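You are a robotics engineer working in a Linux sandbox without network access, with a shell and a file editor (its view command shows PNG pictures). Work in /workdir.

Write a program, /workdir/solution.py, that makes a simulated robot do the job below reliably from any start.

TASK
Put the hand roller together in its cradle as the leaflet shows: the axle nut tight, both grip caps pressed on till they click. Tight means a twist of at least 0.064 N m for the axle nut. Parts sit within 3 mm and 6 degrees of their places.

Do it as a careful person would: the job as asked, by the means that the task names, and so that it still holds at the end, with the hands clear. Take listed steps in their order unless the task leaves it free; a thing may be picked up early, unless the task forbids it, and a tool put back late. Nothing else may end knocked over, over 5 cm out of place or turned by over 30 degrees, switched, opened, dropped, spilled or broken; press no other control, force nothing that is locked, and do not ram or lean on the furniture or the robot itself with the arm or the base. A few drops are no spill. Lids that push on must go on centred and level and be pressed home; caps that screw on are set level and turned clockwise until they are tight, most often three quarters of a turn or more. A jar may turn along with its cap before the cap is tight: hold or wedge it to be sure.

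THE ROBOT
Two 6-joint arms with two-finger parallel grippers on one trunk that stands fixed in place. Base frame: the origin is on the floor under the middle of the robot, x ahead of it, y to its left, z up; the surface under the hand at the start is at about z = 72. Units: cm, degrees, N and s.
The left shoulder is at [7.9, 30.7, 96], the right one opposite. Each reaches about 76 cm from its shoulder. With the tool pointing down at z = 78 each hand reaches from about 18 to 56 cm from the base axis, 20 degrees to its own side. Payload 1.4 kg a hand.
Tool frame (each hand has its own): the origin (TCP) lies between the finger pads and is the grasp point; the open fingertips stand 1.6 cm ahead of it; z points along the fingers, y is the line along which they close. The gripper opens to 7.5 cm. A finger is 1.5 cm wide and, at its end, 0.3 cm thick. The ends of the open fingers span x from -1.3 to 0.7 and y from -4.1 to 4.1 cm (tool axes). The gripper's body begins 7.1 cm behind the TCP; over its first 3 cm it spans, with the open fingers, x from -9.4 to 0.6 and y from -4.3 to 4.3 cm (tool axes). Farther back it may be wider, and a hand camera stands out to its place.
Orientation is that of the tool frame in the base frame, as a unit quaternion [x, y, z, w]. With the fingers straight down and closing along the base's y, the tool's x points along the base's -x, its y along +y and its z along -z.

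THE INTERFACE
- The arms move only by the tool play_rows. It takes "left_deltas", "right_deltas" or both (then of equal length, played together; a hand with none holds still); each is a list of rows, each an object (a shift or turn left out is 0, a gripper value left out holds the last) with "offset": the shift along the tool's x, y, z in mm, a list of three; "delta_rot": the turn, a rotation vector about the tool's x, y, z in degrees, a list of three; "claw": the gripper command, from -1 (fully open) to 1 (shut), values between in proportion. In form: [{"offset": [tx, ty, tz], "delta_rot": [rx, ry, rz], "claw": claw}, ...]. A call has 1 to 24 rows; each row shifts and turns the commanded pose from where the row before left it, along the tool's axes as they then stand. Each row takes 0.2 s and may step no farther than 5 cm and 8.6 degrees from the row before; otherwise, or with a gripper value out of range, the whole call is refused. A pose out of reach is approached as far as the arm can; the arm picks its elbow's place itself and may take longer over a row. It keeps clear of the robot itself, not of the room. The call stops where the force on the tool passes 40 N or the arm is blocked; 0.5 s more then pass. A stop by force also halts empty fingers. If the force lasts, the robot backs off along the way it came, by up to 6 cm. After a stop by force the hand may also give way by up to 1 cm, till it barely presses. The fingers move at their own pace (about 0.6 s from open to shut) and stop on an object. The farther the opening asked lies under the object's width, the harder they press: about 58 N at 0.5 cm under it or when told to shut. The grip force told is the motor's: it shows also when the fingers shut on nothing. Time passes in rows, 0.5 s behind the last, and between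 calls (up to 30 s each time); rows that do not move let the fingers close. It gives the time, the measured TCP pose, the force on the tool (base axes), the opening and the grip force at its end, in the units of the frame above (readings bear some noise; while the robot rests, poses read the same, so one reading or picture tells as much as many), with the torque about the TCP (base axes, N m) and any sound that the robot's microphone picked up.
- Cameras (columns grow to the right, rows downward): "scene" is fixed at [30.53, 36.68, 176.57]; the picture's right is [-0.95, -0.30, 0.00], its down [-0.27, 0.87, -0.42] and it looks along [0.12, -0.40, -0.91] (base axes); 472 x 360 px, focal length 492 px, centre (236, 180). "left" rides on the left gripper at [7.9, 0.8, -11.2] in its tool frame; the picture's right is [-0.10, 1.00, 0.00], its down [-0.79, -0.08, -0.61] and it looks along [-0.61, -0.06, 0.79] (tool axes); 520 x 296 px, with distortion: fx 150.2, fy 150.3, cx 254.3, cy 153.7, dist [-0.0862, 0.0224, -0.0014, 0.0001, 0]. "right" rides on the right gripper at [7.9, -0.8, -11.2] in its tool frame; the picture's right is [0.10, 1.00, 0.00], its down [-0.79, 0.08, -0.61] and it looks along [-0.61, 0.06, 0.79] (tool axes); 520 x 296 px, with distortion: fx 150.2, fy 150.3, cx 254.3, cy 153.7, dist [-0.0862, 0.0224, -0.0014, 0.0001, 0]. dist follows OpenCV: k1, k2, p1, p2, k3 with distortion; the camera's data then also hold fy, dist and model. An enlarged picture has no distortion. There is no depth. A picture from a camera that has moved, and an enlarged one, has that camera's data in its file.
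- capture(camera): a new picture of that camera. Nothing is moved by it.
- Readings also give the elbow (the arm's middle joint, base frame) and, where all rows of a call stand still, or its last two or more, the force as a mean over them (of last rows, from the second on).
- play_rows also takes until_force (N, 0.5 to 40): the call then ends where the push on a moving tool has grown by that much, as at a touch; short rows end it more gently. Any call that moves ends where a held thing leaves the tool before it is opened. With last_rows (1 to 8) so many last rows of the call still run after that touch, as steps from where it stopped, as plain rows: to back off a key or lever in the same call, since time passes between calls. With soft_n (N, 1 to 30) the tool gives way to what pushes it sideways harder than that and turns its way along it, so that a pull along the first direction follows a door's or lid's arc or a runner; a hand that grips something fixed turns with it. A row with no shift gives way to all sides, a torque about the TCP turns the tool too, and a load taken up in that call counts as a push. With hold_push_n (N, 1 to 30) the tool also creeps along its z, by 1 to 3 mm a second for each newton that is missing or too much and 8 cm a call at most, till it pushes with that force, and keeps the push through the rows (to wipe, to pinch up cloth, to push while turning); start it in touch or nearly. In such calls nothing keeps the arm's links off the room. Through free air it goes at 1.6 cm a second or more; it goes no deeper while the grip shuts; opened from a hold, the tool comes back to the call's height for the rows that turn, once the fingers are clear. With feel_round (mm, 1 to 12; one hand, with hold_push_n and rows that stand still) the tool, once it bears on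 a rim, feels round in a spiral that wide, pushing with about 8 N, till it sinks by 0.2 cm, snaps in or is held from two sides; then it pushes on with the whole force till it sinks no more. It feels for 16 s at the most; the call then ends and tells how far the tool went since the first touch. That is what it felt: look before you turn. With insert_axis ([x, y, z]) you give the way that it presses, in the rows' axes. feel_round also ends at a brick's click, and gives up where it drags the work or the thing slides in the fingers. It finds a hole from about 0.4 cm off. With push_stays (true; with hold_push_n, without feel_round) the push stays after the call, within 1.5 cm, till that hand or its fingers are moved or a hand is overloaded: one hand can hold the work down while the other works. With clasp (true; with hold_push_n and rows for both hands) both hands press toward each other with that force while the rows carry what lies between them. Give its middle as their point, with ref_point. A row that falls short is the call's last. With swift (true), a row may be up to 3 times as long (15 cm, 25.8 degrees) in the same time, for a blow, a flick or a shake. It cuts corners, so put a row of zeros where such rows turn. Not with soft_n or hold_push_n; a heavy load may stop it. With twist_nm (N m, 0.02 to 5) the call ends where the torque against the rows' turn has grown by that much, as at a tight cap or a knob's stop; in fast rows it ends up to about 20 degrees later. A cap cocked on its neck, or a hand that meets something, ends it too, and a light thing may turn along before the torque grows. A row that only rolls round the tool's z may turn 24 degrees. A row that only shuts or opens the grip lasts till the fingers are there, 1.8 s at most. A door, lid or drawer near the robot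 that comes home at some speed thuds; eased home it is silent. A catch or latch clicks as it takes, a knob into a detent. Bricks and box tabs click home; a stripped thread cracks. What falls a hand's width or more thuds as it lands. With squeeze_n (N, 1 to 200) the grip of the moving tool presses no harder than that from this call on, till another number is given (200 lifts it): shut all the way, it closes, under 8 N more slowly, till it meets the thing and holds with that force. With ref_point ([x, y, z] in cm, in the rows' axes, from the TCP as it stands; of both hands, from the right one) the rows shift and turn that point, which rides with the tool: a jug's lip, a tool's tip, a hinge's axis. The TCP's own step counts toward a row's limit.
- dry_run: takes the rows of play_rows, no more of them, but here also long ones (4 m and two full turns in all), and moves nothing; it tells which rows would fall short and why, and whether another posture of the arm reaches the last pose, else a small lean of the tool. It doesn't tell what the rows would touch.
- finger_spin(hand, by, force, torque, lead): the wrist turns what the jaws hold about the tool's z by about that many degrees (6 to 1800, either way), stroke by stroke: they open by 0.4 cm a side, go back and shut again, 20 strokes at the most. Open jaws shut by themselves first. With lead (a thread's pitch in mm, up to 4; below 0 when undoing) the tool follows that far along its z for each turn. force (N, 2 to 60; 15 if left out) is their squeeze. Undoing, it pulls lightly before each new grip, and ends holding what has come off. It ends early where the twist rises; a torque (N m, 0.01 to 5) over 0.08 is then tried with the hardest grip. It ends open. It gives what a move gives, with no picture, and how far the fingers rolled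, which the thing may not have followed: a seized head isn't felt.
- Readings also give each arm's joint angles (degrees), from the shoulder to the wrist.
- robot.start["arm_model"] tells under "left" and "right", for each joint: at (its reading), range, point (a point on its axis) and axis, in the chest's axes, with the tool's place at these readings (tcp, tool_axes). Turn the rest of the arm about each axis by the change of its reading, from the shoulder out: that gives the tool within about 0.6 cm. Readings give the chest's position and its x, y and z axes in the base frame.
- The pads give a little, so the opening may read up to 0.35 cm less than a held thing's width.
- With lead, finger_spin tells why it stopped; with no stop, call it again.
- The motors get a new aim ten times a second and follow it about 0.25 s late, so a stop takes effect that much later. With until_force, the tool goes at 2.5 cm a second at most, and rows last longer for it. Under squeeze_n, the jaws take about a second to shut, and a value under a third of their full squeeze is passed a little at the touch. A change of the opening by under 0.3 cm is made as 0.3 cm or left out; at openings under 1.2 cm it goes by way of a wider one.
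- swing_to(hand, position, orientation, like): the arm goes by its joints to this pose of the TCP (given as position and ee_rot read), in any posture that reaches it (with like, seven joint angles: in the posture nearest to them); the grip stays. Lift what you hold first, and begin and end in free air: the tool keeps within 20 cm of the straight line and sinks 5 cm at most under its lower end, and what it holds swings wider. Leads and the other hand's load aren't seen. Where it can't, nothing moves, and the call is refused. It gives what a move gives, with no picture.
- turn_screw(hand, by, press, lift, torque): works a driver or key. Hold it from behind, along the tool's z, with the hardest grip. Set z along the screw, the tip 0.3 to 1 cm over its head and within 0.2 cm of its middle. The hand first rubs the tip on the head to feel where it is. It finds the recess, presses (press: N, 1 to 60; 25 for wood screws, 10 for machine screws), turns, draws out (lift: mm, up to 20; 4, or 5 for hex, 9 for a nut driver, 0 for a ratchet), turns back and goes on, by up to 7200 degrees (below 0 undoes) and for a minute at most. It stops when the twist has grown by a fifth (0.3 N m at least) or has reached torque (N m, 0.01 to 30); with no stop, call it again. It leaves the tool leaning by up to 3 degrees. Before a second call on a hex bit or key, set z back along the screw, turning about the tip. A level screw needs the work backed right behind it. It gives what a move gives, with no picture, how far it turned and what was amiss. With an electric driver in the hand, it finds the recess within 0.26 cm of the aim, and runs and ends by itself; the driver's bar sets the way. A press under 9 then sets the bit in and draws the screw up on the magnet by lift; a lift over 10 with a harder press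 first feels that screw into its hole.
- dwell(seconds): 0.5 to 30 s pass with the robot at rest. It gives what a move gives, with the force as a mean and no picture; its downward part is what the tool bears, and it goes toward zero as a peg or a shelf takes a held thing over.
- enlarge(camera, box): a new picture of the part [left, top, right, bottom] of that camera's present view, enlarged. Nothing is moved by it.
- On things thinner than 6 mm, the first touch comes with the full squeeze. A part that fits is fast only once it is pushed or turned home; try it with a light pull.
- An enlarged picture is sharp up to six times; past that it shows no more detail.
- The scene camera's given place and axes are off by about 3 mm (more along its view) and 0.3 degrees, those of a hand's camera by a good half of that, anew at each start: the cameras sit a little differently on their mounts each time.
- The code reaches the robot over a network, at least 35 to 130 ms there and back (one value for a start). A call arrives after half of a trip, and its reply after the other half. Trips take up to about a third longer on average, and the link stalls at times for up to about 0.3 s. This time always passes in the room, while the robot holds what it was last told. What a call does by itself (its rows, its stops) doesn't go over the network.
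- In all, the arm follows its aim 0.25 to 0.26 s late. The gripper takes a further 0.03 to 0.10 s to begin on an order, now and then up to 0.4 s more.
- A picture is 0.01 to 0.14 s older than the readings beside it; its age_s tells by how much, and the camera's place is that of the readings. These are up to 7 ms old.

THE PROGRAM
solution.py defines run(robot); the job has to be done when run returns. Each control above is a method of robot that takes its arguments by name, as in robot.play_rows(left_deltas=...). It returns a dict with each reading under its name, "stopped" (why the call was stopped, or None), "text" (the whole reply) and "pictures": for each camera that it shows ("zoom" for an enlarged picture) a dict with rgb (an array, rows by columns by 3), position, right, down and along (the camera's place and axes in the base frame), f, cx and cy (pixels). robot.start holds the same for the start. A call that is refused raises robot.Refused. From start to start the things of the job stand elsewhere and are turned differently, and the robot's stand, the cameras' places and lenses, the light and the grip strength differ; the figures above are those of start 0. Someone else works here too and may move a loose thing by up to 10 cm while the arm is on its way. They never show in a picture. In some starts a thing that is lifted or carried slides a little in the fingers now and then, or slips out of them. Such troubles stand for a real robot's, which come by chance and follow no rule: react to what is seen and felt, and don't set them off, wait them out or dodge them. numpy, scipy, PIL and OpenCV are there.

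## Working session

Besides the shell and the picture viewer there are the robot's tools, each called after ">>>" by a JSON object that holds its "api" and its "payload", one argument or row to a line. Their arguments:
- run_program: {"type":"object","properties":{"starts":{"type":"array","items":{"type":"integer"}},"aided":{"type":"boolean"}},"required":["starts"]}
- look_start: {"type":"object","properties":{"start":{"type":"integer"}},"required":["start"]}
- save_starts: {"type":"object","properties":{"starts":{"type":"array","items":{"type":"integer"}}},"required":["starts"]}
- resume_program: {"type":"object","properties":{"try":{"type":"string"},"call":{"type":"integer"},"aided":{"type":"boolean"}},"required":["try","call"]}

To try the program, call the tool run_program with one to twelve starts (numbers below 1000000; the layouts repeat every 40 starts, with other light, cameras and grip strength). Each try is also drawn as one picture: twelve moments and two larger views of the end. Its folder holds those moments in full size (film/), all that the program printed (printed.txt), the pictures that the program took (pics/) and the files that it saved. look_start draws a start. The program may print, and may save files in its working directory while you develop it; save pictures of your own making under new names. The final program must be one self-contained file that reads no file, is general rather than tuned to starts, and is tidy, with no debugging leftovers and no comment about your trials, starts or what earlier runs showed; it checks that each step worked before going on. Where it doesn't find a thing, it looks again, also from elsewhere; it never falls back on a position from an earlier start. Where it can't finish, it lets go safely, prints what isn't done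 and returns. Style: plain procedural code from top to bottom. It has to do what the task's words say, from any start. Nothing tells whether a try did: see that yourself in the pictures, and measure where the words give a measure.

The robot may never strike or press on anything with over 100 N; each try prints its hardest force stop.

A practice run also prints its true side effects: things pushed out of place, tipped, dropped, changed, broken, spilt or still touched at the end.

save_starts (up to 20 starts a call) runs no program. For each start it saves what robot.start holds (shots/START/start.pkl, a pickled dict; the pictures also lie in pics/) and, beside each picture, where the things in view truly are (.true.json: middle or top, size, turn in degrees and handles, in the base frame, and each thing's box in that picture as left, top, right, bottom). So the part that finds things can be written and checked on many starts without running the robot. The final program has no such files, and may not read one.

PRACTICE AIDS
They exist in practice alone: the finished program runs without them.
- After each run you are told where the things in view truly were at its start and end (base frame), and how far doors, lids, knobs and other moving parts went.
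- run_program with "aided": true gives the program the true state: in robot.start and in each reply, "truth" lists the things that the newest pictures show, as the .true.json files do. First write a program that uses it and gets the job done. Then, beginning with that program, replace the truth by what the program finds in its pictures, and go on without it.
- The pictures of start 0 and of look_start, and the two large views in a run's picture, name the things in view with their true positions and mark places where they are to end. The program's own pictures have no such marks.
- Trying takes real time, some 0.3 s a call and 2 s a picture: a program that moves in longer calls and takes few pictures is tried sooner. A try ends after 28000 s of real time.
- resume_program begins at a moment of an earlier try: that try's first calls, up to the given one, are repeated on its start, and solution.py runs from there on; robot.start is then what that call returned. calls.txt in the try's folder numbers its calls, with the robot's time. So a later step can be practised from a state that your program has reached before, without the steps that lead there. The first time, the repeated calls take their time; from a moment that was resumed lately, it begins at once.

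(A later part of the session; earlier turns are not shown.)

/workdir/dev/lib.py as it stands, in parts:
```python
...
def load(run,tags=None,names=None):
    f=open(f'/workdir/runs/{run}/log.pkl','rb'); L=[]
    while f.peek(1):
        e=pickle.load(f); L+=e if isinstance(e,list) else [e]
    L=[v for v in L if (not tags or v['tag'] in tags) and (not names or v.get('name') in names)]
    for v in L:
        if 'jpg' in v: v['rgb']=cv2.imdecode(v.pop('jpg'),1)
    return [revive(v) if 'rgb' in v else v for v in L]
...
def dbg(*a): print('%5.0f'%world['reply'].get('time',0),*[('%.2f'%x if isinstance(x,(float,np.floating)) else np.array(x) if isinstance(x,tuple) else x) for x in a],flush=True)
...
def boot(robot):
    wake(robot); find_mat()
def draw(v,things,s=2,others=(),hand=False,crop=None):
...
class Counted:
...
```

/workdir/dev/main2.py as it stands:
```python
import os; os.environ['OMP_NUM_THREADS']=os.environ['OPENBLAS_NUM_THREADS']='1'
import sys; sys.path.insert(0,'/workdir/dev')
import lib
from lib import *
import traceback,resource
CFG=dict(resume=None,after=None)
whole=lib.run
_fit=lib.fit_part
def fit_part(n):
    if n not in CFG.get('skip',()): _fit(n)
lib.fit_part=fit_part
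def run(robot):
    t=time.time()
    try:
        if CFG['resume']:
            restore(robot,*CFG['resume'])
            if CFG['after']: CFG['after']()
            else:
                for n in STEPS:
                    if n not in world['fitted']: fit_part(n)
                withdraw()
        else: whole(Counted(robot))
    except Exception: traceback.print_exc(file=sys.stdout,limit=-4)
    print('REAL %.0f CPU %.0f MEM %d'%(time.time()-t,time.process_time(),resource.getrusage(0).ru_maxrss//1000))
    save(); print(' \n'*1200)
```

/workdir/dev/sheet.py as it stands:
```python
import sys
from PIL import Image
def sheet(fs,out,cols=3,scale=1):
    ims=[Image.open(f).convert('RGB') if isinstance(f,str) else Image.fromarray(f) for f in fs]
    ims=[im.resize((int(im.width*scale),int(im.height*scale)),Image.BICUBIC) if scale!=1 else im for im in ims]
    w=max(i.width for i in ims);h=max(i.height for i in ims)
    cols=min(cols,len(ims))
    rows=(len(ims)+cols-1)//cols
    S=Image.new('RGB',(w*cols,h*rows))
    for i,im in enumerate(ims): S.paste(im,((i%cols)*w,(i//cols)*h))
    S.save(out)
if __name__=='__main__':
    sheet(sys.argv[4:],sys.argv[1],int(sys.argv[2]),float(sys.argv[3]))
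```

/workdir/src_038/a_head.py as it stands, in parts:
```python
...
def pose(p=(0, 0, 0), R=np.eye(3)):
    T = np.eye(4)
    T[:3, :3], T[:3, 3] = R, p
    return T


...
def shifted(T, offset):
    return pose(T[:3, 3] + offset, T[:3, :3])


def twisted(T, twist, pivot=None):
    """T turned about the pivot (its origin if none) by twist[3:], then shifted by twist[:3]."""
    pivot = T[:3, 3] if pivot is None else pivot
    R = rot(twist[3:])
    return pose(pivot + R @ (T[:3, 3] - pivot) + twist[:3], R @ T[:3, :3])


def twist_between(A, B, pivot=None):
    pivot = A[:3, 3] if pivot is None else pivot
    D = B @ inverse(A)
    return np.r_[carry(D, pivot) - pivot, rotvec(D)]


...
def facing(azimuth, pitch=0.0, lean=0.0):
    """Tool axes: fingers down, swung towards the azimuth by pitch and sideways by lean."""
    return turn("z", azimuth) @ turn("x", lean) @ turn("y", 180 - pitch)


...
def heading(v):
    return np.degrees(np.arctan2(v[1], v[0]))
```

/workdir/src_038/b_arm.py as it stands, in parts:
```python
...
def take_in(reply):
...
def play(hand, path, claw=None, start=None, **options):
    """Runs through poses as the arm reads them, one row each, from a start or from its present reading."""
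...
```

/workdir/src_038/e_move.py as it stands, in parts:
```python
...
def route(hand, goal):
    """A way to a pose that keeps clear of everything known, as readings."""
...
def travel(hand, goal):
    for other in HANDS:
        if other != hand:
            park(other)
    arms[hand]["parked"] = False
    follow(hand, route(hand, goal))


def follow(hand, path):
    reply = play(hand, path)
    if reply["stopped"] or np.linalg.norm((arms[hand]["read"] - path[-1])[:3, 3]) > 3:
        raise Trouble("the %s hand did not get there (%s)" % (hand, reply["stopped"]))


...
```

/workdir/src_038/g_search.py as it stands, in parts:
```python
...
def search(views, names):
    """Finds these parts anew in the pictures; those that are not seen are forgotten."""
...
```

```bash
cd /workdir/dev; grep -c UNFIXED ../runs/03[5-9]_*/printed.txt | grep -v ':0' | tr '\n' ' '; python3 - <<'E'
from lib import *
L=load('039_start9',['unfixed','two'])
L=[v for v in L if 1460<v['time']<1500 or 1715<v['time']<1745]
print([(v['tag'],v['time'],v['hand']) for v in L])
ims=[draw(v,[('frame',v['things']['frame']['T'])],1) for v in L[:12]]
rows=[np.hstack(ims[i:i+3]) for i in range(0,len(ims)//3*3,3)]
cv2.imwrite('/workdir/pics/a.png',np.vstack(rows)[...,::-1])
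a=np.array(load('039_start9',['end'])[0]['looks']); print(a[(a[:,0]>1410)&(a[:,0]<1560)|(a[:,0]>1700)&(a[:,0]<1750)])
E
```

```text
../runs/035_start9/printed.txt:3 ../runs/039_start9/printed.txt:7 [('unfixed', 1468.8, 'right'), ('two', 1470.4, 'right'), ('two', 1480.2, 'right'), ('unfixed', 1482.9, 'right'), ('unfixed', 1484.5, 'right'), ('unfixed', 1488.9, 'right'), ('unfixed', 1490.4, 'right'), ('two', 1492.0, 'right'), ('two', 1719.0, 'right'), ('unfixed', 1729.5, 'right'), ('two', 1731.1, 'right'), ('unfixed', 1737.3, 'right'), ('two', 1738.9, 'right')]
[[1411.9    -0.96    1.19   -0.6    -0.05    0.01   -0.04]
 [1415.3     0.97    1.02    0.18   -0.07    0.29    0.03]
 [1424.      0.11   -0.36    0.99   -0.17    0.18    0.  ]
 [1437.     -1.13    0.66    0.74   -0.02    0.21    0.12]
 [1444.     -6.67   -3.26   -5.77   -0.57    0.3     0.19]
 [1449.6     2.57   -0.87    4.88    0.2    -0.73   -0.04]
 [1451.9    -0.46   -0.5     0.     -0.1    -0.11    0.07]
 [1465.9     5.25    0.51    4.8    -0.2     1.62    0.15]
 [1470.4    -1.03   -1.41   -1.36   -0.13   -0.42   -0.05]
 [1477.     -0.94   -0.02   -0.28   -0.01   -0.28   -0.07]
 [1480.2    -4.38   -3.56   -1.6    -0.24   -0.32    0.1 ]
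 [1508.4    -0.72   -0.82    0.03    0.37   -0.02   -0.18]
 [1518.      0.05   -0.18   -0.89    0.13    0.01    0.12]
 [1548.3    -0.49    0.04   -0.59    0.18    0.05   -0.08]
 [1550.5     0.56    0.28   -0.2    -0.01   -0.06    0.  ]
 [1715.8    -6.26   -5.36   -5.54   -0.56    0.08    0.07]
 [1719.     -1.89   -1.23   -0.17   -0.1    -0.21   -0.05]
 [1726.5    -1.33   -0.42   -0.33    0.03   -0.12    0.03]
 [1731.1     6.43   -9.98   -4.18   -0.37   -0.17   -0.02]
 [1734.4     6.08   -1.74   -1.34   -0.1    -0.14    0.01]
 [1738.9    -3.16    1.61    0.83   -0.13   -0.13   -0.11]
 [1745.4     4.73    1.31   10.3     0.7    -1.8     0.04]
 [1748.2    -1.65   -1.16   -4.33   -0.37    0.39    0.14]]
```

View /workdir/pics/a.png

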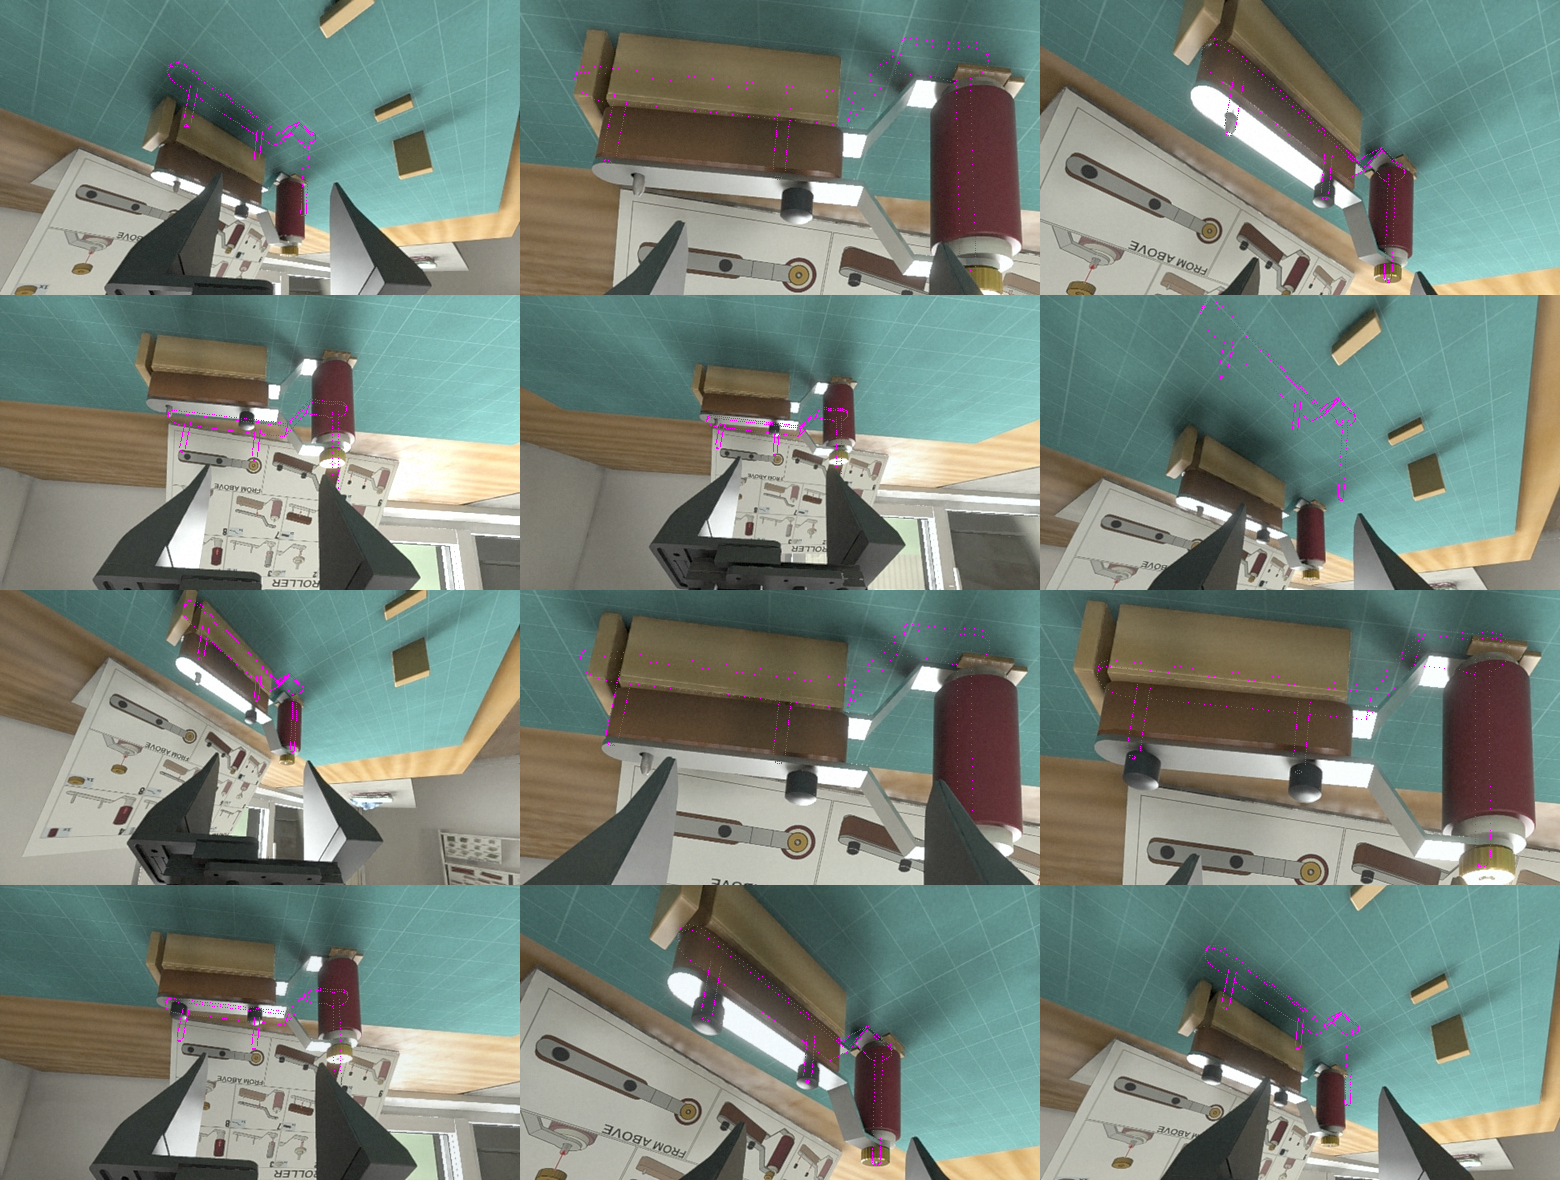

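```bash
cd /workdir; sed -n 1,150p src/c_grid.py
```

```text
# ---------------------------------------------------------------- pictures

def project(view, points):
    d = (np.asarray(points, float) - view["T"][:3, 3]) @ view["T"][:3, :3]
    return view["centre"] + view["f"] * d[..., :2] / np.maximum(d[..., 2:], 0.5)


def depth_of(view, points):
    return (np.asarray(points, float) - view["T"][:3, 3]) @ view["T"][:3, 2]


def rays(view, pixels):
    flat = (np.asarray(pixels, float) - view["centre"]) / view["f"]
    return np.concatenate([flat, np.ones(flat.shape[:-1] + (1,))], -1) @ view["T"][:3, :3].T


def on_plane(view, pixels, z):
    d, eye = rays(view, pixels), view["T"][:3, 3]
    return eye + d * (z - eye[2]) / np.minimum(d[..., 2:], -1e-3)


def in_picture(view, points, margin=4):
    uv = project(view, points)
    size = np.array(view["rgb"].shape[1::-1])
    return (depth_of(view, points) > 2) & np.all((uv > margin) & (uv < size - 1 - margin), -1)


def pixel_motion(view, points):
    """How the pixels of points move as the points do: n x 2 x 3."""
    d = (points - view["T"][:3, 3]) @ view["T"][:3, :3]
    J = np.zeros((len(points), 2, 3))
    J[:, 0, 0] = J[:, 1, 1] = 1
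    J[:, :, 2] = -d[:, :2] / d[:, 2:]
    return (J * (view["f"] / d[:, 2])[:, None, None]) @ view["T"][:3, :3].T


def sample(image, pixels):
    shape = pixels.shape[:-1]
    where = np.clip(pixels, -9999, 9999).reshape(-1, shape[-1], 2).astype(np.float32)
    return cv2.remap(image, where, None, cv2.INTER_LINEAR).reshape(shape + image.shape[2:])


def make_view(picture, T):
    image = picture["rgb"].astype(np.float32)
    red, green, blue = cv2.split(cv2.GaussianBlur(image, (0, 0), 1.2) + 4)
    teal = ((green - red) / (green + red) > 0.07) & (blue > red)
    inner = cv2.erode(teal.astype(np.uint8), np.ones((7, 7), np.uint8), borderValue=0).astype(np.float32)
    light = np.log(image @ np.float32([0.45, 0.3, 0.25]) + 10)
    blur = max(1.0, picture["f"] / 400)
    ridge = cv2.GaussianBlur(light, (0, 0), 0.9 * blur) - cv2.GaussianBlur(light, (0, 0), 2.4 * blur)
    return dict(rgb=picture["rgb"], T=T, f=picture["f"], centre=np.array([picture["cx"], picture["cy"]]) - 0.5,
                teal=teal, inner=inner, ridge=np.clip(ridge, -0.05, 0.05) * inner)


def snap(hand, zoom, aim=None):
    """An enlarged picture round a point (else round the fingertips and the mat under them), posed by the arm's model."""
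    arm = arms[hand]
    T = tool(hand) @ arm["mount"]
    aim = carry(tool(hand), [0.5, 0, 3.0]) - 6 * tool(hand)[2, 1] ** 2 * UP if aim is None else aim
    half = arm["size"] / (2 * zoom)
    middle = np.clip(project(dict(T=T, f=arm["lens"][0], centre=arm["lens"][1]), aim), half, arm["size"] - half)
    box = [int(round(b)) for b in (*(middle - half), *(middle + half))]
    picture = take_in(world["robot"].enlarge(camera=hand, box=box))["pictures"]["zoom"]
    return dict(make_view(picture, tool(hand) @ arm["mount"]), hand=hand, tool=tool(hand), width=arm["width"])


# ---------------------------------------------------------------- the camera's pose from the mat's grid

GRID_X = 15.5 - 2 * np.arange(16) + np.array([-4, 1, 1, 0, 0, 0, 0, -4, 0, 0, 0, -4, 0, 0, 0, 0]) / 100
GRID_Y = 38.0 - 2 * np.arange(39) + np.array([-4, 0, 1, 4, 5, -3, -1, 1, 4, -1, 1, 2, 4, -3, -1, 1, -1, -1, 0, 2, 4, -2,
                                              -3, 1, -2, -1, 1, 3, -4, -2, 0, 2, -3, -1, 1, 3, -4, -1, 1]) / 100
GRID_MIDDLES = np.array([(x, y - 1, 0) for x in GRID_X for y in GRID_Y[:-1]]
                        + [(x - 1, y, 0) for x in GRID_X[:-1] for y in GRID_Y])
GRID_WAYS = np.array([(0, 1.0, 0)] * (16 * 38) + [(1.0, 0, 0)] * (15 * 39))


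def grid_search(view, span):
    """Rough camera pose, but for whole grid cells: the turn that lines the grid up, then height and phase."""
    rows, columns = np.nonzero(view["inner"])
    if len(rows) < 1500:
        return None
    weight, d = view["ridge"][rows, columns], rays(view, np.c_[columns, rows])
    keep = np.nonzero((weight > np.percentile(weight, 80)) & (unit(d)[:, 2] < -0.3))[0]
    if len(keep) < 300:
        return None
    keep = keep[::max(1, len(keep) // 6000)]
    weight, d = weight[keep], d[keep]
    steps, yaws = (np.radians(np.arange(-limit, limit + 0.01, 0.4)) for limit in (span, 2 * span))
    sharpness = np.zeros((2, len(yaws), len(steps)))
    for i, yaw in enumerate(yaws):
        turned = d @ rot(UP * yaw).T
        for axis in (0, 1):
            for j, tilt in enumerate(steps):
                bins = np.arctan2(turned[:, axis], -turned @ rot(np.eye(3)[axis] * tilt)[2]) * view["f"] / 1.5
                counts = np.bincount((bins - bins.min()).astype(int), weight)
                sharpness[axis, i, j] = np.sum((counts - gaussian_filter1d(counts, 3)) ** 2)
    i = np.argmax(sharpness.max(2).sum(0))
    R = rot([*steps[sharpness[:, i].argmax(1)], 0]) @ rot(UP * yaws[i])
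    T, d = twisted(view["T"], np.r_[0, 0, 0, rotvec(R)], view["tool"][:3, 3]), d @ R.T
    options = []
    for rise in np.arange(-2, 2.01, 0.08):
        hits = T[:2, 3] - d[:, :2] * (T[2, 3] + rise) / d[:, 2:] - [1.5, 0]
        folds = [gaussian_filter1d(np.bincount((h % 2 * 20).astype(int) % 40, weight, 40), 1, mode="wrap") for h in hits.T]
        options.append((sum(f.max() for f in folds), [1 - ((f.argmax() + 0.5) / 20 + 1) % 2 for f in folds] + [rise]))
    return shifted(T, max(options)[1])


def grid_marks(view, reach):
    """Where the grid's lines lie near where they are expected."""
    shown = in_picture(view, GRID_MIDDLES)
    points, ways = GRID_MIDDLES[shown], GRID_WAYS[shown]
    if len(points) < 8:
        return None
    J = pixel_motion(view, points)
    along = np.einsum("nij,nj->ni", J, ways)
    normals = unit(along[:, ::-1] * [-1, 1])
    spacing = 2 * np.abs(np.einsum("ni,nij,nj->n", normals, J, np.cross(ways, UP)))
    offsets = np.arange(-np.ceil(reach) - 1, np.ceil(reach) + 1.01, 0.5)
    track = project(view, points[:, None] + np.linspace(-0.85, 0.85, 25)[:, None] * ways[:, None])
    band = (track[:, None] + offsets[:, None, None] * normals[:, None, None]).reshape(len(points), -1, 2)
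    profile, cover = (sample(view[k], band).reshape(len(points), len(offsets), -1).mean(2) for k in ("ridge", "inner"))
    profile[np.abs(offsets) > np.maximum(0.4 * spacing, 1.6)[:, None]] = -1
    n, k = np.arange(len(points)), np.clip(profile.argmax(1), 1, len(offsets) - 2)
    a, b, c = profile[n, k - 1], profile[n, k], profile[n, k + 1]
    good = (b >= np.maximum(a, c)) & (np.minimum(a, c) > -1) & (b > 0.002) & (cover[n, k] > 0.6) & (spacing > 6)
    found = project(view, points) + normals * (offsets[k] + 0.25 * (a - c) / np.minimum(a - 2 * b + c, -1e-9))[:, None]
    weight = np.clip(b / 0.012, 0, 1) ** 2 * np.clip(np.linalg.norm(along, axis=1) / 15, 0, 1)
    expected = np.sum((cover[:, len(offsets) // 2] > 0.6) & (spacing > 6))
    return points[good], normals[good], found[good], weight[good], expected


def grid_fit(view, T, spread):
    """Camera pose that lays the grid on its picture and the covariance of that, or None."""
    pivot, start, scale = view["tool"][:3, 3], T, max(1.0, view["f"] / 300)
    prior = np.linalg.inv(spread)
    for reach in (7, 4, 2, 1.5):
        marks = grid_marks(dict(view, T=T), reach * scale)
        if marks is None or len(marks[0]) < 12:
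            return None
        points, normals, found, weight, expected = marks
        for k in range(4):
            posed = dict(view, T=T)
            miss = np.sum((found - project(posed, points)) * normals, 1) / scale
            g = np.einsum("ni,nij->nj", normals, pixel_motion(posed, points)) / scale
            A = -np.c_[g, np.cross(points - pivot, g)]
            w = weight / 0.35 ** 2 / (1 + (miss / max(reach / (2 + k), 0.4)) ** 2) ** 2
            H = A.T @ (A * w[:, None])
            T = twisted(T, np.linalg.solve(H + prior, A.T @ (w * miss) - prior @ twist_between(start, T, pivot)), pivot)
    hits = np.sum(np.abs(miss) < 0.6)
    if hits < max(12, 0.5 * expected):
```

```bash
cd /workdir/runs/039_start9; awk '$2>1462 && $2<1493 {print $1,$2,$4}' calls.txt | while read n t k; do f=pics/$(printf %03d $n)_zoom.json; if [ -f $f ]; then python3 -c "
import json,numpy as np;d=json.load(open('$f'));print($n,$t,np.round(d['position'],2),d.get('age_s'),round(d['f']))"; else echo -n "$n $t $k; "; fi; done; ls pics | tail -3; grep -E '^ *14[6-9][0-9] ' printed.txt | grep NOTE | cut -c1-200
```

```text
1174 1462.5 [44.7   1.24 89.37] 0.039 846
1175 1464.2 [44.7   1.24 89.37] 0.045 887
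1176 1465.9 [44.7   1.24 89.37] 0.032 857
1177 1466.0 enlarge; 1178 1466.1 [46.62  5.51 90.  ] 0.02 221
1179 1466.3 [46.63  5.54 90.02] 0.043 380
1180 1466.4 [46.63  5.54 90.02] 0.02 829
1181 1466.5 [46.63  5.54 90.02] 0.016 877
1182 1468.8 [46.63  5.54 90.02] 0.023 880
1183 1468.9 enlarge; 1184 1470.4 dwell; 1185 1470.5 enlarge; 1186 1470.7 [ 41.71 -26.78  94.62] 0.047 221
1187 1470.8 [ 41.71 -26.78  94.62] 0.023 871
1188 1470.9 enlarge; 1189 1471.1 [ 42.38 -15.11  90.97] 0.047 221
1190 1473.6 [ 42.38 -15.11  90.97] 0.026 876
1191 1474.8 play_rows; 1192 1475.9 play_rows; 1193 1477.0 [ 33.79 -28.75  79.86] 0.044 221
1194 1477.1 [ 33.79 -28.75  79.86] 0.04 866
1195 1477.3 enlarge; 1196 1477.5 enlarge; 1197 1477.6 enlarge; 1198 1477.7 enlarge; 1199 1480.2 play_rows; 1200 1480.3 enlarge; 1201 1480.5 enlarge; 1202 1480.6 enlarge; 1203 1480.7 enlarge; 1204 1480.8 enlarge; 1205 1482.9 play_rows; 1206 1483.0 enlarge; 1207 1484.5 [ 33.77 -28.66  76.65] 0.046 220
1208 1484.6 [ 33.77 -28.66  76.65] 0.023 886
1209 1486.1 dwell; 1210 1486.2 [ 33.68 -28.64  79.31] 0.034 896
1211 1486.4 enlarge; 1212 1486.5 [ 51.72 -10.38  86.43] 0.032 221
1213 1486.6 [ 51.71 -10.37  86.4 ] 0.025 896
1214 1488.9 play_rows; 1215 1489.0 enlarge; 1216 1490.4 dwell; 1217 1490.5 enlarge; 1218 1492.0 dwell; 1219 1492.1 enlarge; 1220 1492.2 [52.03 -9.96 84.23] 0.016 221
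1221 1492.4 enlarge; 1222 1492.5 enlarge; 989_zoom.png
997_zoom.json
997_zoom.png
```

```bash
cd /workdir/runs/039_start9; python3 - <<'E'
import json,glob,numpy as np,re
F=sorted((int(re.search(r'(\d+)_',f)[1]),f) for f in glob.glob('pics/*_zoom.json'))
C=[l.split() for l in open('calls.txt')]; C=[c for c in C if c[-1]=='enlarge']
print(len(F),len(C))
for (n,f),c in zip(F,C):
    if 1462<float(c[1])<1493:
        d=json.load(open(f)); print(n,c[1],np.round(d['position'],2),np.round(d['along'],3),d.get('age_s'),round(d['f']))
E
```

```text
488 488
1238 1466.0 [46.17 -4.14 89.63] [ 0.929  0.053 -0.367] 0.018 221
1239 1466.1 [46.17 -4.14 89.63] [ 0.929  0.053 -0.367] 0.021 498
1240 1466.3 [46.17 -4.14 89.63] [ 0.929  0.053 -0.367] 0.028 866
1241 1466.4 [46.17 -4.14 89.63] [ 0.929  0.053 -0.367] 0.024 861
1242 1466.5 [46.17 -4.14 89.63] [ 0.929  0.053 -0.367] 0.021 827
1244 1468.9 [ 50.54 -16.79  88.62] [ 0.609  0.715 -0.344] 0.021 221
1246 1470.5 [ 50.58 -16.85  88.87] [ 0.604  0.718 -0.346] 0.046 173
1247 1470.7 [ 50.59 -16.85  88.87] [ 0.604  0.718 -0.346] 0.046 349
1248 1470.8 [ 50.59 -16.85  88.87] [ 0.604  0.718 -0.346] 0.033 873
1249 1470.9 [ 50.59 -16.85  88.88] [ 0.604  0.718 -0.346] 0.039 862
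1250 1471.1 [ 50.59 -16.85  88.88] [ 0.604  0.718 -0.346] 0.046 824
1255 1477.1 [ 51.87 -16.82  90.89] [ 0.611  0.724 -0.319] 0.042 221
1256 1477.3 [ 51.87 -16.82  90.89] [ 0.611  0.724 -0.319] 0.032 309
1257 1477.5 [ 51.86 -16.82  90.89] [ 0.611  0.724 -0.32 ] 0.039 887
1258 1477.6 [ 51.86 -16.82  90.89] [ 0.611  0.724 -0.32 ] 0.035 864
1259 1477.7 [ 51.86 -16.82  90.88] [ 0.611  0.724 -0.32 ] 0.042 794
1261 1480.3 [45.94 -4.67 89.68] [ 0.93   0.064 -0.363] 0.046 221
1262 1480.5 [45.94 -4.66 89.7 ] [ 0.93   0.064 -0.363] 0.035 514
1263 1480.6 [45.94 -4.66 89.7 ] [ 0.93   0.064 -0.363] 0.022 864
1264 1480.7 [45.94 -4.66 89.7 ] [ 0.93   0.064 -0.363] 0.018 880
1265 1480.8 [45.94 -4.66 89.7 ] [ 0.93   0.064 -0.363] 0.028 838
1267 1483.0 [45.99 -4.1  89.02] [ 0.92   0.048 -0.389] 0.026 221
1269 1484.6 [46.14 -4.   89.03] [ 0.923  0.05  -0.382] 0.041 173
1271 1486.2 [46.02 -4.06 88.84] [ 0.92   0.048 -0.388] 0.032 509
1272 1486.4 [46.02 -4.06 88.85] [ 0.92   0.048 -0.388] 0.019 876
1273 1486.5 [46.02 -4.06 88.85] [ 0.92   0.048 -0.388] 0.026 883
1274 1486.6 [46.02 -4.06 88.85] [ 0.92   0.048 -0.388] 0.022 844
1276 1489.0 [ 52.15 -16.24  91.8 ] [ 0.629  0.726 -0.276] 0.046 221
1278 1490.5 [ 52.06 -16.27  91.8 ] [ 0.628  0.726 -0.282] 0.038 173
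1280 1492.1 [ 52.3  -16.16  91.5 ] [ 0.628  0.726 -0.28 ] 0.016 278
1281 1492.2 [ 52.3  -16.16  91.5 ] [ 0.628  0.726 -0.28 ] 0.036 876
1282 1492.4 [ 52.3  -16.16  91.5 ] [ 0.628  0.726 -0.28 ] 0.042 846
1283 1492.5 [ 52.3  -16.16  91.5 ] [ 0.628  0.726 -0.28 ] 0.019 744
```

```bash
cd /workdir/runs/039_start9; python3 - <<'E'
import json,cv2,numpy as np
ims=[]
for n in (1255,1276,1278,1261,1267,1269,1262,1271,1280):
    d=json.load(open('pics/%d_zoom.json'%n)); im=cv2.imread('pics/%d_zoom.png'%n)
    R=np.c_[d['right'],d['down'],d['along']]
    for p in ((63,4,82.7),(63,4,72.6),(63,-10.6,79.4),(63,-3.8,79.4)):
        c=(np.array(p)-d['position'])@R; cv2.circle(im,(int(d['cx']+d['f']*c[0]/c[2]),int(d['cy']+d['f']*c[1]/c[2])),3,(255,0,255),-1)
    cv2.putText(im,'%d cy %.0f'%(n,d['cy']),(5,15),0,.5,(0,255,255)); ims.append(im)
cv2.imwrite('/workdir/pics/a.png',np.vstack([np.hstack(ims[i:i+3]) for i in (0,3,6)]))
E
```

```text
(no output)
```

View /workdir/pics/a.png

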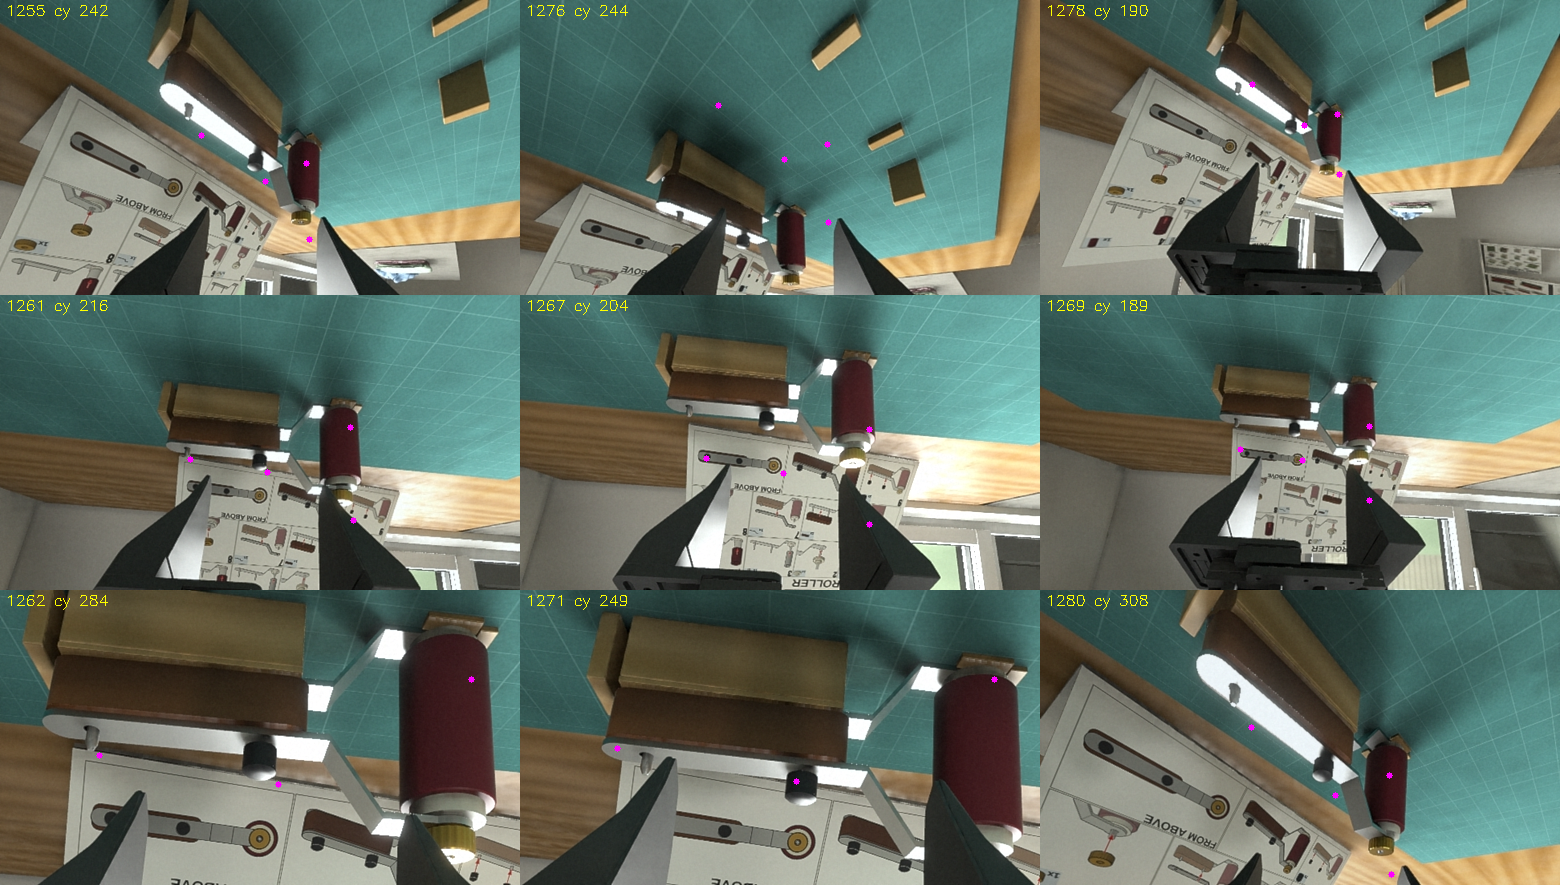

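```bash
cd /workdir; cat > solution.py <<'E'
import sys; sys.path.insert(0,'/workdir/dev')
from main2 import *
def series(tag,n=14):
    G=[];t=[];R=[]
    for k in range(n):
        r=world['robot'].enlarge(camera='right',box=[130,10,390,158]); take_in(r)
        G.append(cv2.cvtColor(r['pictures']['zoom']['rgb'],cv2.COLOR_RGB2GRAY).astype(np.float32)); t.append(r.get('time',0)); R.append(r['pictures']['zoom']['position'][2])
        if k>7: time.sleep(0.4)
    W=cv2.createHanningWindow(G[0].shape[::-1],cv2.CV_32F)
    dbg(tag,'deg',np.round([np.degrees(cv2.phaseCorrelate(g*W,G[-1]*W)[0][1]/280) for g in G],1),'z',np.round(np.array(R)-R[-1],2)[[0,3,6,9]])
def run(robot):
    boot(Counted(robot))
    L=load('039_start9',['two'])
    A=[v['tool'] for v in L if 1470<v['time']<1471][0]; B=[v['tool'] for v in L if 1480<v['time']<1481][0]
    for tag,T in (('A',A),('B',B),('A',A),('A2',shifted(A,[0.3,0.5,-0.6])),('B',B),('A',A),('B',B)):
        p=route('right',T); t=world['reply']['time']; travel('right',T); dbg(len(p),world['reply']['time']-t,world['reply']['right_joint angles']); series(tag)
    for tag,T in (('A',A),('B',B),('A',A),('B',B)):
        p=route('right',T)[:-1]; p=p[:-1]+[twisted(p[-2],twist_between(p[-2],p[-1])*s) for s in (0.5,0.8,0.95,1)]; follow('right',p); series(tag+' eased')
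    print(' \n'*1200)
E
```

```text
(no output)
```

>>> {"api": "run_program", "payload": {
  "starts": [9]
}}

```text
start 9: the program crashed; ended at 90 s after 166 calls; force stops 0; side effects: none; picture: runs/041_start9/film.png
truly, at the start (base frame, cm): nylon bush middle [43.1, 13.8, 73.3], turned 16.0 degrees; roller core middle [43.9, 8.6, 76.1], turned 133.0 degrees; rubber sleeve middle [44.8, -1.1, 76.1], turned -47.0 degrees; nylon bush middle [61.0, 22.0, 73.3], turned 90.0 degrees; wooden grip middle [58.7, -35.7, 73.7], turned -30.0 degrees; side arm middle [53.2, -3.2, 74.5], turned -110.0 degrees; axle nut middle [50.2, -37.0, 73.1], turned 177.0 degrees; grip cap middle [43.0, -29.0, 73.2], turned -45.0 degrees; grip cap middle [46.5, -24.7, 73.2], turned 88.0 degrees
truly, at the end (base frame, cm): nylon bush middle [43.1, 13.8, 73.3], turned 16.0 degrees; roller core middle [43.9, 8.6, 76.1], turned 133.0 degrees; rubber sleeve middle [44.8, -1.1, 76.1], turned -47.0 degrees; nylon bush middle [61.0, 22.0, 73.3], turned 90.0 degrees; wooden grip middle [58.7, -35.7, 73.7], turned -30.0 degrees; side arm middle [53.2, -3.2, 74.5], turned -110.0 degrees; axle nut middle [50.2, -37.0, 73.1], turned 177.0 degrees; grip cap middle [43.0, -29.0, 73.2], turned -45.0 degrees; grip cap middle [46.5, -24.7, 73.2], turned 88.0 degrees; project board middle [57.5, -2.0, 74.3], turned -90.0 degrees; roller frame middle [63.0, -3.7, 77.7], turned -90.0 degrees; hand roller leaflet middle [89.4, 2.9, 85.3], turned -99.0 degrees
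ight left [44.   25.92 16.  ] [57.48 -2.12  0.  ]
   14 sight right [ 38. -22.  20.] [57.67 -2.77  0.  ]
   17 sight right [ 44.   -30.77  16.  ] [57.72 -2.13  0.  ]
   17 boot [57.6  -2.28 72.6 ]
   26 19 9.30 [29.8, 71.5, 0.0, 28.6, 57.3, 106.9, 23.3]
   26 A deg [18.1 17.8 16.3 14.1 11.4  9.8  7.9  6.6  5.2 -0.  -0.  -0.  -0.   0. ] z [ 0.14  0.13  0.13 -0.01]
   33 8 6.30 [21.2, 54.9, 0.0, 54.9, 37.9, 75.4, -19.9]
   33 B deg [-16.7  -0.    5.9 -13.2 -13.4 -10.5  -9.   -8.   -4.6  -0.1  -0.   -0.   -0.    0. ] z [-0.17 -0.18 -0.18 -0.01]
   39 8 6.40 [29.7, 70.3, 0.0, 28.7, 57.1, 106.8, 22.6]
   39 A deg [17.4 15.6 13.4 12.2 10.1  8.2  6.7  4.8  3.4  0.   0.   0.   0.   0. ] z [0.22 0.2  0.19 0.  ]
   44 2 5.20 [30.4, 72.9, 0.0, 25.7, 56.6, 107.7, 24.0]
   44 A2 deg [ 1.8  1.6  1.1  0.2  0.1  0.1  0.1  0.1  0.1  0.1  0.   0.   0.  -0. ] z [-0.05  0.01  0.01  0.01]
   51 8 6.50 [21.3, 55.4, 0.0, 52.9, 38.3, 75.7, -20.1]
   51 B deg [ -0.1  -0.    0.   -4.2   0.2   0.1 -16.5 -15.3 -15.4  -8.3  -0.8  -0.   -0.    0. ] z [ 0.06 -0.21 -0.2  -0.2 ]
   57 8 6.30 [29.7, 68.0, 0.0, 33.0, 54.4, 106.6, 23.3]
   57 A deg [4.  2.2 0.5 0.2 0.2 0.2 0.2 0.2 0.2 0.1 0.1 0.1 0.  0. ] z [0.25 0.02 0.02 0.01]
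   63 8 6.40 [21.2, 58.2, 0.0, 53.3, 41.6, 76.2, -20.6]
   63 B deg [-2.4 -0.8 -0.2 -0.2 -0.2 -0.2 -0.2 -0.2 -0.2 -0.1 -0.1 -0.1 -0.   0. ] z [-0.22 -0.03 -0.03 -0.02]
   70 A eased deg [ 20.1  23.3 -17.2  19.2  17.3  15.1  13.   11.    8.9   1.4   0.    0.    0.    0. ] z [0.15 0.15 0.15 0.09]
   77 B eased deg [ -0.3 -19.9 -17.1 -13.5  -0.1 -12.7 -10.8  -9.5  -8.3  -1.1  -0.1  -0.   -0.    0. ] z [-0.04 -0.2  -0.21 -0.14]
   84 A eased deg [5.3 3.2 2.2 1.8 0.6 0.2 0.2 0.2 0.2 0.1 0.1 0.1 0.  0. ] z [0.4  0.19 0.02 0.01]
Traceback (most recent call last):
  File "solution.py", line 18, in run
    p=route('right',T)[:-1]; p=p[:-1]+[twisted(p[-2],twist_between(p[-2],p[-1])*s) for s in (0.5,0.8,0.95,1)]; follow('right',p); series(tag+' eased')
                                                                                                               ~~~~~~^^^^^^^^^^^
  File "/workdir/src/e_move.py", line 104, in follow
    raise Trouble("the %s hand did not get there (%s)" % (hand, reply["stopped"]))
lib.Trouble: the right hand did not get there (None)
```

```bash
cd /workdir; grep -v '^ *$' runs/041_start9/printed.txt | sed 's/  */ /g' | cut -c1-170 | tail -22
```

```text
 44 2 5.20 [30.4, 72.9, 0.0, 25.7, 56.6, 107.7, 24.0]
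 44 A2 deg [ 1.8 1.6 1.1 0.2 0.1 0.1 0.1 0.1 0.1 0.1 0. 0. 0. -0. ] z [-0.05 0.01 0.01 0.01]
 51 8 6.50 [21.3, 55.4, 0.0, 52.9, 38.3, 75.7, -20.1]
 51 B deg [ -0.1 -0. 0. -4.2 0.2 0.1 -16.5 -15.3 -15.4 -8.3 -0.8 -0. -0. 0. ] z [ 0.06 -0.21 -0.2 -0.2 ]
 57 8 6.30 [29.7, 68.0, 0.0, 33.0, 54.4, 106.6, 23.3]
 57 A deg [4. 2.2 0.5 0.2 0.2 0.2 0.2 0.2 0.2 0.1 0.1 0.1 0. 0. ] z [0.25 0.02 0.02 0.01]
 63 8 6.40 [21.2, 58.2, 0.0, 53.3, 41.6, 76.2, -20.6]
 63 B deg [-2.4 -0.8 -0.2 -0.2 -0.2 -0.2 -0.2 -0.2 -0.2 -0.1 -0.1 -0.1 -0. 0. ] z [-0.22 -0.03 -0.03 -0.02]
 70 A eased deg [ 20.1 23.3 -17.2 19.2 17.3 15.1 13. 11. 8.9 1.4 0. 0. 0. 0. ] z [0.15 0.15 0.15 0.09]
 77 B eased deg [ -0.3 -19.9 -17.1 -13.5 -0.1 -12.7 -10.8 -9.5 -8.3 -1.1 -0.1 -0. -0. 0. ] z [-0.04 -0.2 -0.21 -0.14]
 84 A eased deg [5.3 3.2 2.2 1.8 0.6 0.2 0.2 0.2 0.2 0.1 0.1 0.1 0. 0. ] z [0.4 0.19 0.02 0.01]
Traceback (most recent call last):
 File "solution.py", line 18, in run
 p=route('right',T)[:-1]; p=p[:-1]+[twisted(p[-2],twist_between(p[-2],p[-1])*s) for s in (0.5,0.8,0.95,1)]; follow('right',p); series(tag+' eased')
 ~~~~~~^^^^^^^^^^^
 File "/workdir/src/e_move.py", line 104, in follow
 raise Trouble("the %s hand did not get there (%s)" % (hand, reply["stopped"]))
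lib.Trouble: the right hand did not get there (None)
```

```bash
cd /workdir/dev; python3 - <<'E'
import glob,pickle,numpy as np
for f in sorted(glob.glob('../runs/03[4-9]_*/log.pkl')):
    h=open(f,'rb'); e=None
    try:
        while h.peek(1): e=pickle.load(h)
    except Exception: pass
    if not isinstance(e,dict) or e.get('tag')!='end' or len(e['looks'])<20: continue
    a=np.array(e['looks']); a=a[a[:,0]>90]; d=np.linalg.norm(a[:,1:4],axis=1); r=np.linalg.norm(a[:,4:],axis=1)
    print(f[8:20],len(a),'med %.1f p90 %.1f'%(np.median(d),np.percentile(d,90)),'>3mm %d'%(d>3).sum(),'big:',' '.join('%d:%.0f/%.1f'%(t,x,y) for t,x,y in zip(a[:,0],d,r) if x>5)[:150])
E
```

```text
034_start0/l 150 med 0.7 p90 1.5 >3mm 0 big: 
034_start1/l 128 med 0.7 p90 1.5 >3mm 2 big: 
034_start10/ 332 med 0.6 p90 1.2 >3mm 2 big: 116:5/0.8
034_start14/ 116 med 0.8 p90 2.2 >3mm 3 big: 
034_start3/l 135 med 0.8 p90 1.8 >3mm 2 big: 1217:11/1.9
034_start7/l 113 med 0.7 p90 1.3 >3mm 1 big: 
035_start11/ 195 med 0.9 p90 1.8 >3mm 2 big: 
035_start13/ 150 med 1.8 p90 3.9 >3mm 43 big: 120:5/1.0 141:5/0.5 192:5/0.8 385:6/0.2 564:6/0.2 980:5/0.1 1550:5/0.8
035_start14/ 174 med 1.0 p90 2.2 >3mm 8 big: 
035_start17/ 158 med 0.7 p90 1.6 >3mm 6 big: 
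035_start3/l 88 med 0.8 p90 2.1 >3mm 5 big: 638:6/0.3 677:6/0.5
035_start6/l 304 med 0.8 p90 1.5 >3mm 4 big: 614:6/0.7
035_start8/l 147 med 1.0 p90 2.3 >3mm 5 big: 
035_start9/l 118 med 1.5 p90 3.6 >3mm 21 big: 632:9/0.6 733:6/0.7 747:6/0.7 788:8/0.4 826:5/0.1 859:7/0.4 874:8/1.6 890:7/0.4
036_start3/l 174 med 0.8 p90 1.8 >3mm 4 big: 
036_start6/l 347 med 0.8 p90 1.5 >3mm 3 big: 
036_start8/l 240 med 1.1 p90 2.4 >3mm 10 big: 1235:6/0.7
036_start9/l 155 med 1.2 p90 2.8 >3mm 15 big: 536:7/0.1 820:5/0.5 841:7/1.0 1304:8/0.3 1353:6/0.6 1357:6/0.7
038_start3/l 24 med 0.7 p90 1.6 >3mm 0 big: 
038_start43/ 24 med 1.1 p90 1.8 >3mm 1 big: 
038_start46/ 93 med 0.7 p90 1.3 >3mm 0 big: 
038_start6/l 87 med 0.8 p90 1.5 >3mm 2 big: 
038_start8/l 35 med 1.1 p90 2.0 >3mm 1 big: 251:9/1.2
038_start9/l 61 med 2.1 p90 4.3 >3mm 17 big: 132:6/0.2 307:8/0.3 326:7/0.3 335:7/0.3
039_start12/ 210 med 3.1 p90 7.0 >3mm 107 big: 586:5/0.8 616:12/3.0 651:7/2.3 654:6/1.5 662:5/1.8 665:6/1.7 676:12/3.0 679:6/2.1 685:6/2.0 688:7/1.8 700:5/2.2 723:8/2.4 733:7/2.2 737:7/1.9 744:7/1.
039_start2/l 165 med 1.1 p90 2.9 >3mm 15 big: 865:9/1.4 868:6/1.1 1375:7/1.1
039_start3/l 205 med 0.9 p90 1.7 >3mm 3 big: 
039_start4/l 110 med 0.7 p90 2.1 >3mm 5 big: 
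039_start5/l 114 med 0.8 p90 1.8 >3mm 1 big: 
039_start6/l 147 med 1.0 p90 2.1 >3mm 6 big: 
039_start8/l 168 med 1.0 p90 2.2 >3mm 4 big: 186:5/0.3
039_start9/l 201 med 1.4 p90 4.3 >3mm 33 big: 538:7/0.1 1444:9/0.7 1449:6/0.8 1465:7/1.6 1480:6/0.4 1715:10/0.6 1731:13/0.4 1734:6/0.2 1745:11/1.9 1859:6/0.1 1926:8/0.3 1943:8/0.4 1951:10/0.2 1963
```

```bash
cd /workdir; cat > solution.py <<'E'
import sys; sys.path.insert(0,'/workdir/dev')
from main2 import *
def series(tag,hand='right'):
    G=[];Q=[]
    for k in range(5):
        r=world['robot'].enlarge(camera=hand,box=[70,0,450,216]); take_in(r)
        G.append(cv2.cvtColor(r['pictures']['zoom']['rgb'],cv2.COLOR_RGB2GRAY))
        if k==3: Q=take_in(world['robot'].dwell(seconds=2))[hand+'_joint angles']
        else: time.sleep(0.15)
    orb=cv2.ORB_create(800); m=np.zeros_like(G[0]); m[:170]=1; kb,db=orb.detectAndCompute(G[-1],m); out=[]
    for g in G[:-1]:
        ka,da=orb.detectAndCompute(g,m)
        if da is None or db is None: out.append((99,99)); continue
        M=cv2.BFMatcher(cv2.NORM_HAMMING,True).match(da,db)
        out.append(np.median([np.subtract(kb[x.trainIdx].pt,ka[x.queryIdx].pt) for x in sorted(M,key=lambda x:x.distance)[:40]],0)/190*57)
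    dbg(tag,np.round(out,1).tolist(),np.round(Q))
def slow(hand,T,k):
    p=[arms[hand]['read']]+route(hand,T); q=[]
    for a,b in zip(p,p[1:]): q+=[twisted(a,twist_between(a,b)*(i+1)/k) for i in range(k)]
    play(hand,q)
def run(robot):
    boot(Counted(robot))
    L=load('039_start9',['two'])
    A=[v['tool'] for v in L if 1470<v['time']<1471][0]; B=[v['tool'] for v in L if 1480<v['time']<1481][0]
    travel('right',B); series('B')
    for tag,T in (('A',A),('B',B)):
        slow('right',T,1)
        ims=[world['robot'].enlarge(camera='scene',box=[100,90,340,273])['pictures']['zoom']['rgb']]; world['robot'].dwell(seconds=2)
        ims.append(world['robot'].enlarge(camera='scene',box=[100,90,340,273])['pictures']['zoom']['rgb']); cv2.imwrite('scene%s.png'%tag,np.hstack(ims)[...,::-1])
    for tag,T in (('A',A),('B',B))*2: slow('right',T,3); series(tag+' slow')
    for pitch in (25,10):
        for tag,T in (('A',A),('B',B))*2:
            C=pose(T[:3,3]+[-4,0,6],facing(heading(T[:3,2]),pitch)); slow('right',C,1); series(tag+' pitch %d'%pitch)
    print(' \n'*1200)
E
```

```text
(no output)
```

>>> {"api": "run_program", "payload": {
  "starts": [9,49]
}}

```text
start 9: the program ran to its end; ended at 123 s after 114 calls; force stops 0; side effects: none; picture: runs/042_start9/film.png
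truly, at the start (base frame, cm): nylon bush middle [43.1, 13.8, 73.3], turned 16.0 degrees; roller core middle [43.9, 8.6, 76.1], turned 133.0 degrees; rubber sleeve middle [44.8, -1.1, 76.1], turned -47.0 degrees; nylon bush middle [61.0, 22.0, 73.3], turned 90.0 degrees; wooden grip middle [58.7, -35.7, 73.7], turned -30.0 degrees; side arm middle [53.2, -3.2, 74.5], turned -110.0 degrees; axle nut middle [50.2, -37.0, 73.1], turned 177.0 degrees; grip cap middle [43.0, -29.0, 73.2], turned -45.0 degrees; grip cap middle [46.5, -24.7, 73.2], turned 88.0 degrees
truly, at the end (base frame, cm): nylon bush middle [43.1, 13.8, 73.3], turned 16.0 degrees; roller core middle [43.9, 8.6, 76.1], turned 133.0 degrees; rubber sleeve middle [44.8, -1.1, 76.1], turned -47.0 degrees; nylon bush middle [61.0, 22.0, 73.3], turned 90.0 degrees; wooden grip middle [58.7, -35.7, 73.7], turned -30.0 degrees; side arm middle [53.2, -3.2, 74.5], turned -110.0 degrees; axle nut middle [50.2, -37.0, 73.1], turned 177.0 degrees; grip cap middle [43.0, -29.0, 73.2], turned -45.0 degrees; grip cap middle [46.5, -24.7, 73.2], turned 88.0 degrees; project board middle [57.5, -2.0, 74.3], turned -90.0 degrees; roller frame middle [63.0, -3.7, 77.7], turned -90.0 degrees
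3 B pitch 10 [[0.0, 0.0], [0.0, 0.0], [0.0, 0.0], [0.0, 0.0]] [ 26.  64.   0.  26.  88.  88. -16.]

start 49: the program ran to its end; ended at 121 s after 114 calls; force stops 0; side effects: none; picture: runs/042_start49/film.png
truly, at the start (base frame, cm): nylon bush middle [43.1, 13.8, 73.3], turned 16.0 degrees; roller core middle [43.9, 8.6, 76.1], turned 133.0 degrees; rubber sleeve middle [44.8, -1.1, 76.1], turned -47.0 degrees; nylon bush middle [61.0, 22.0, 73.3], turned 90.0 degrees; wooden grip middle [58.7, -35.7, 73.7], turned -30.0 degrees; side arm middle [53.2, -3.2, 74.5], turned -110.0 degrees; axle nut middle [50.2, -37.0, 73.1], turned 177.0 degrees; grip cap middle [43.0, -29.0, 73.2], turned -45.0 degrees; grip cap middle [46.5, -24.7, 73.2], turned 88.0 degrees
truly, at the end (base frame, cm): nylon bush middle [43.1, 13.8, 73.3], turned 16.0 degrees; roller core middle [43.9, 8.6, 76.1], turned 133.0 degrees; rubber sleeve middle [44.8, -1.1, 76.1], turned -47.0 degrees; nylon bush middle [61.0, 22.0, 73.3], turned 90.0 degrees; wooden grip middle [58.7, -35.7, 73.7], turned -30.0 degrees; side arm middle [53.2, -3.2, 74.5], turned -110.0 degrees; axle nut middle [50.2, -37.0, 73.1], turned 177.0 degrees; grip cap middle [43.0, -29.0, 73.2], turned -45.0 degrees; grip cap middle [46.5, -24.7, 73.2], turned 88.0 degrees; project board middle [57.5, -2.0, 74.3], turned -90.0 degrees; roller frame middle [63.0, -3.7, 77.7], turned -90.0 degrees
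s)
  121 B pitch 10 [[0.0, 0.0], [0.0, 0.0], [0.0, 0.0], [0.0, 0.0]] [28. 67.  0. 25. 88. 95. 27.]
```

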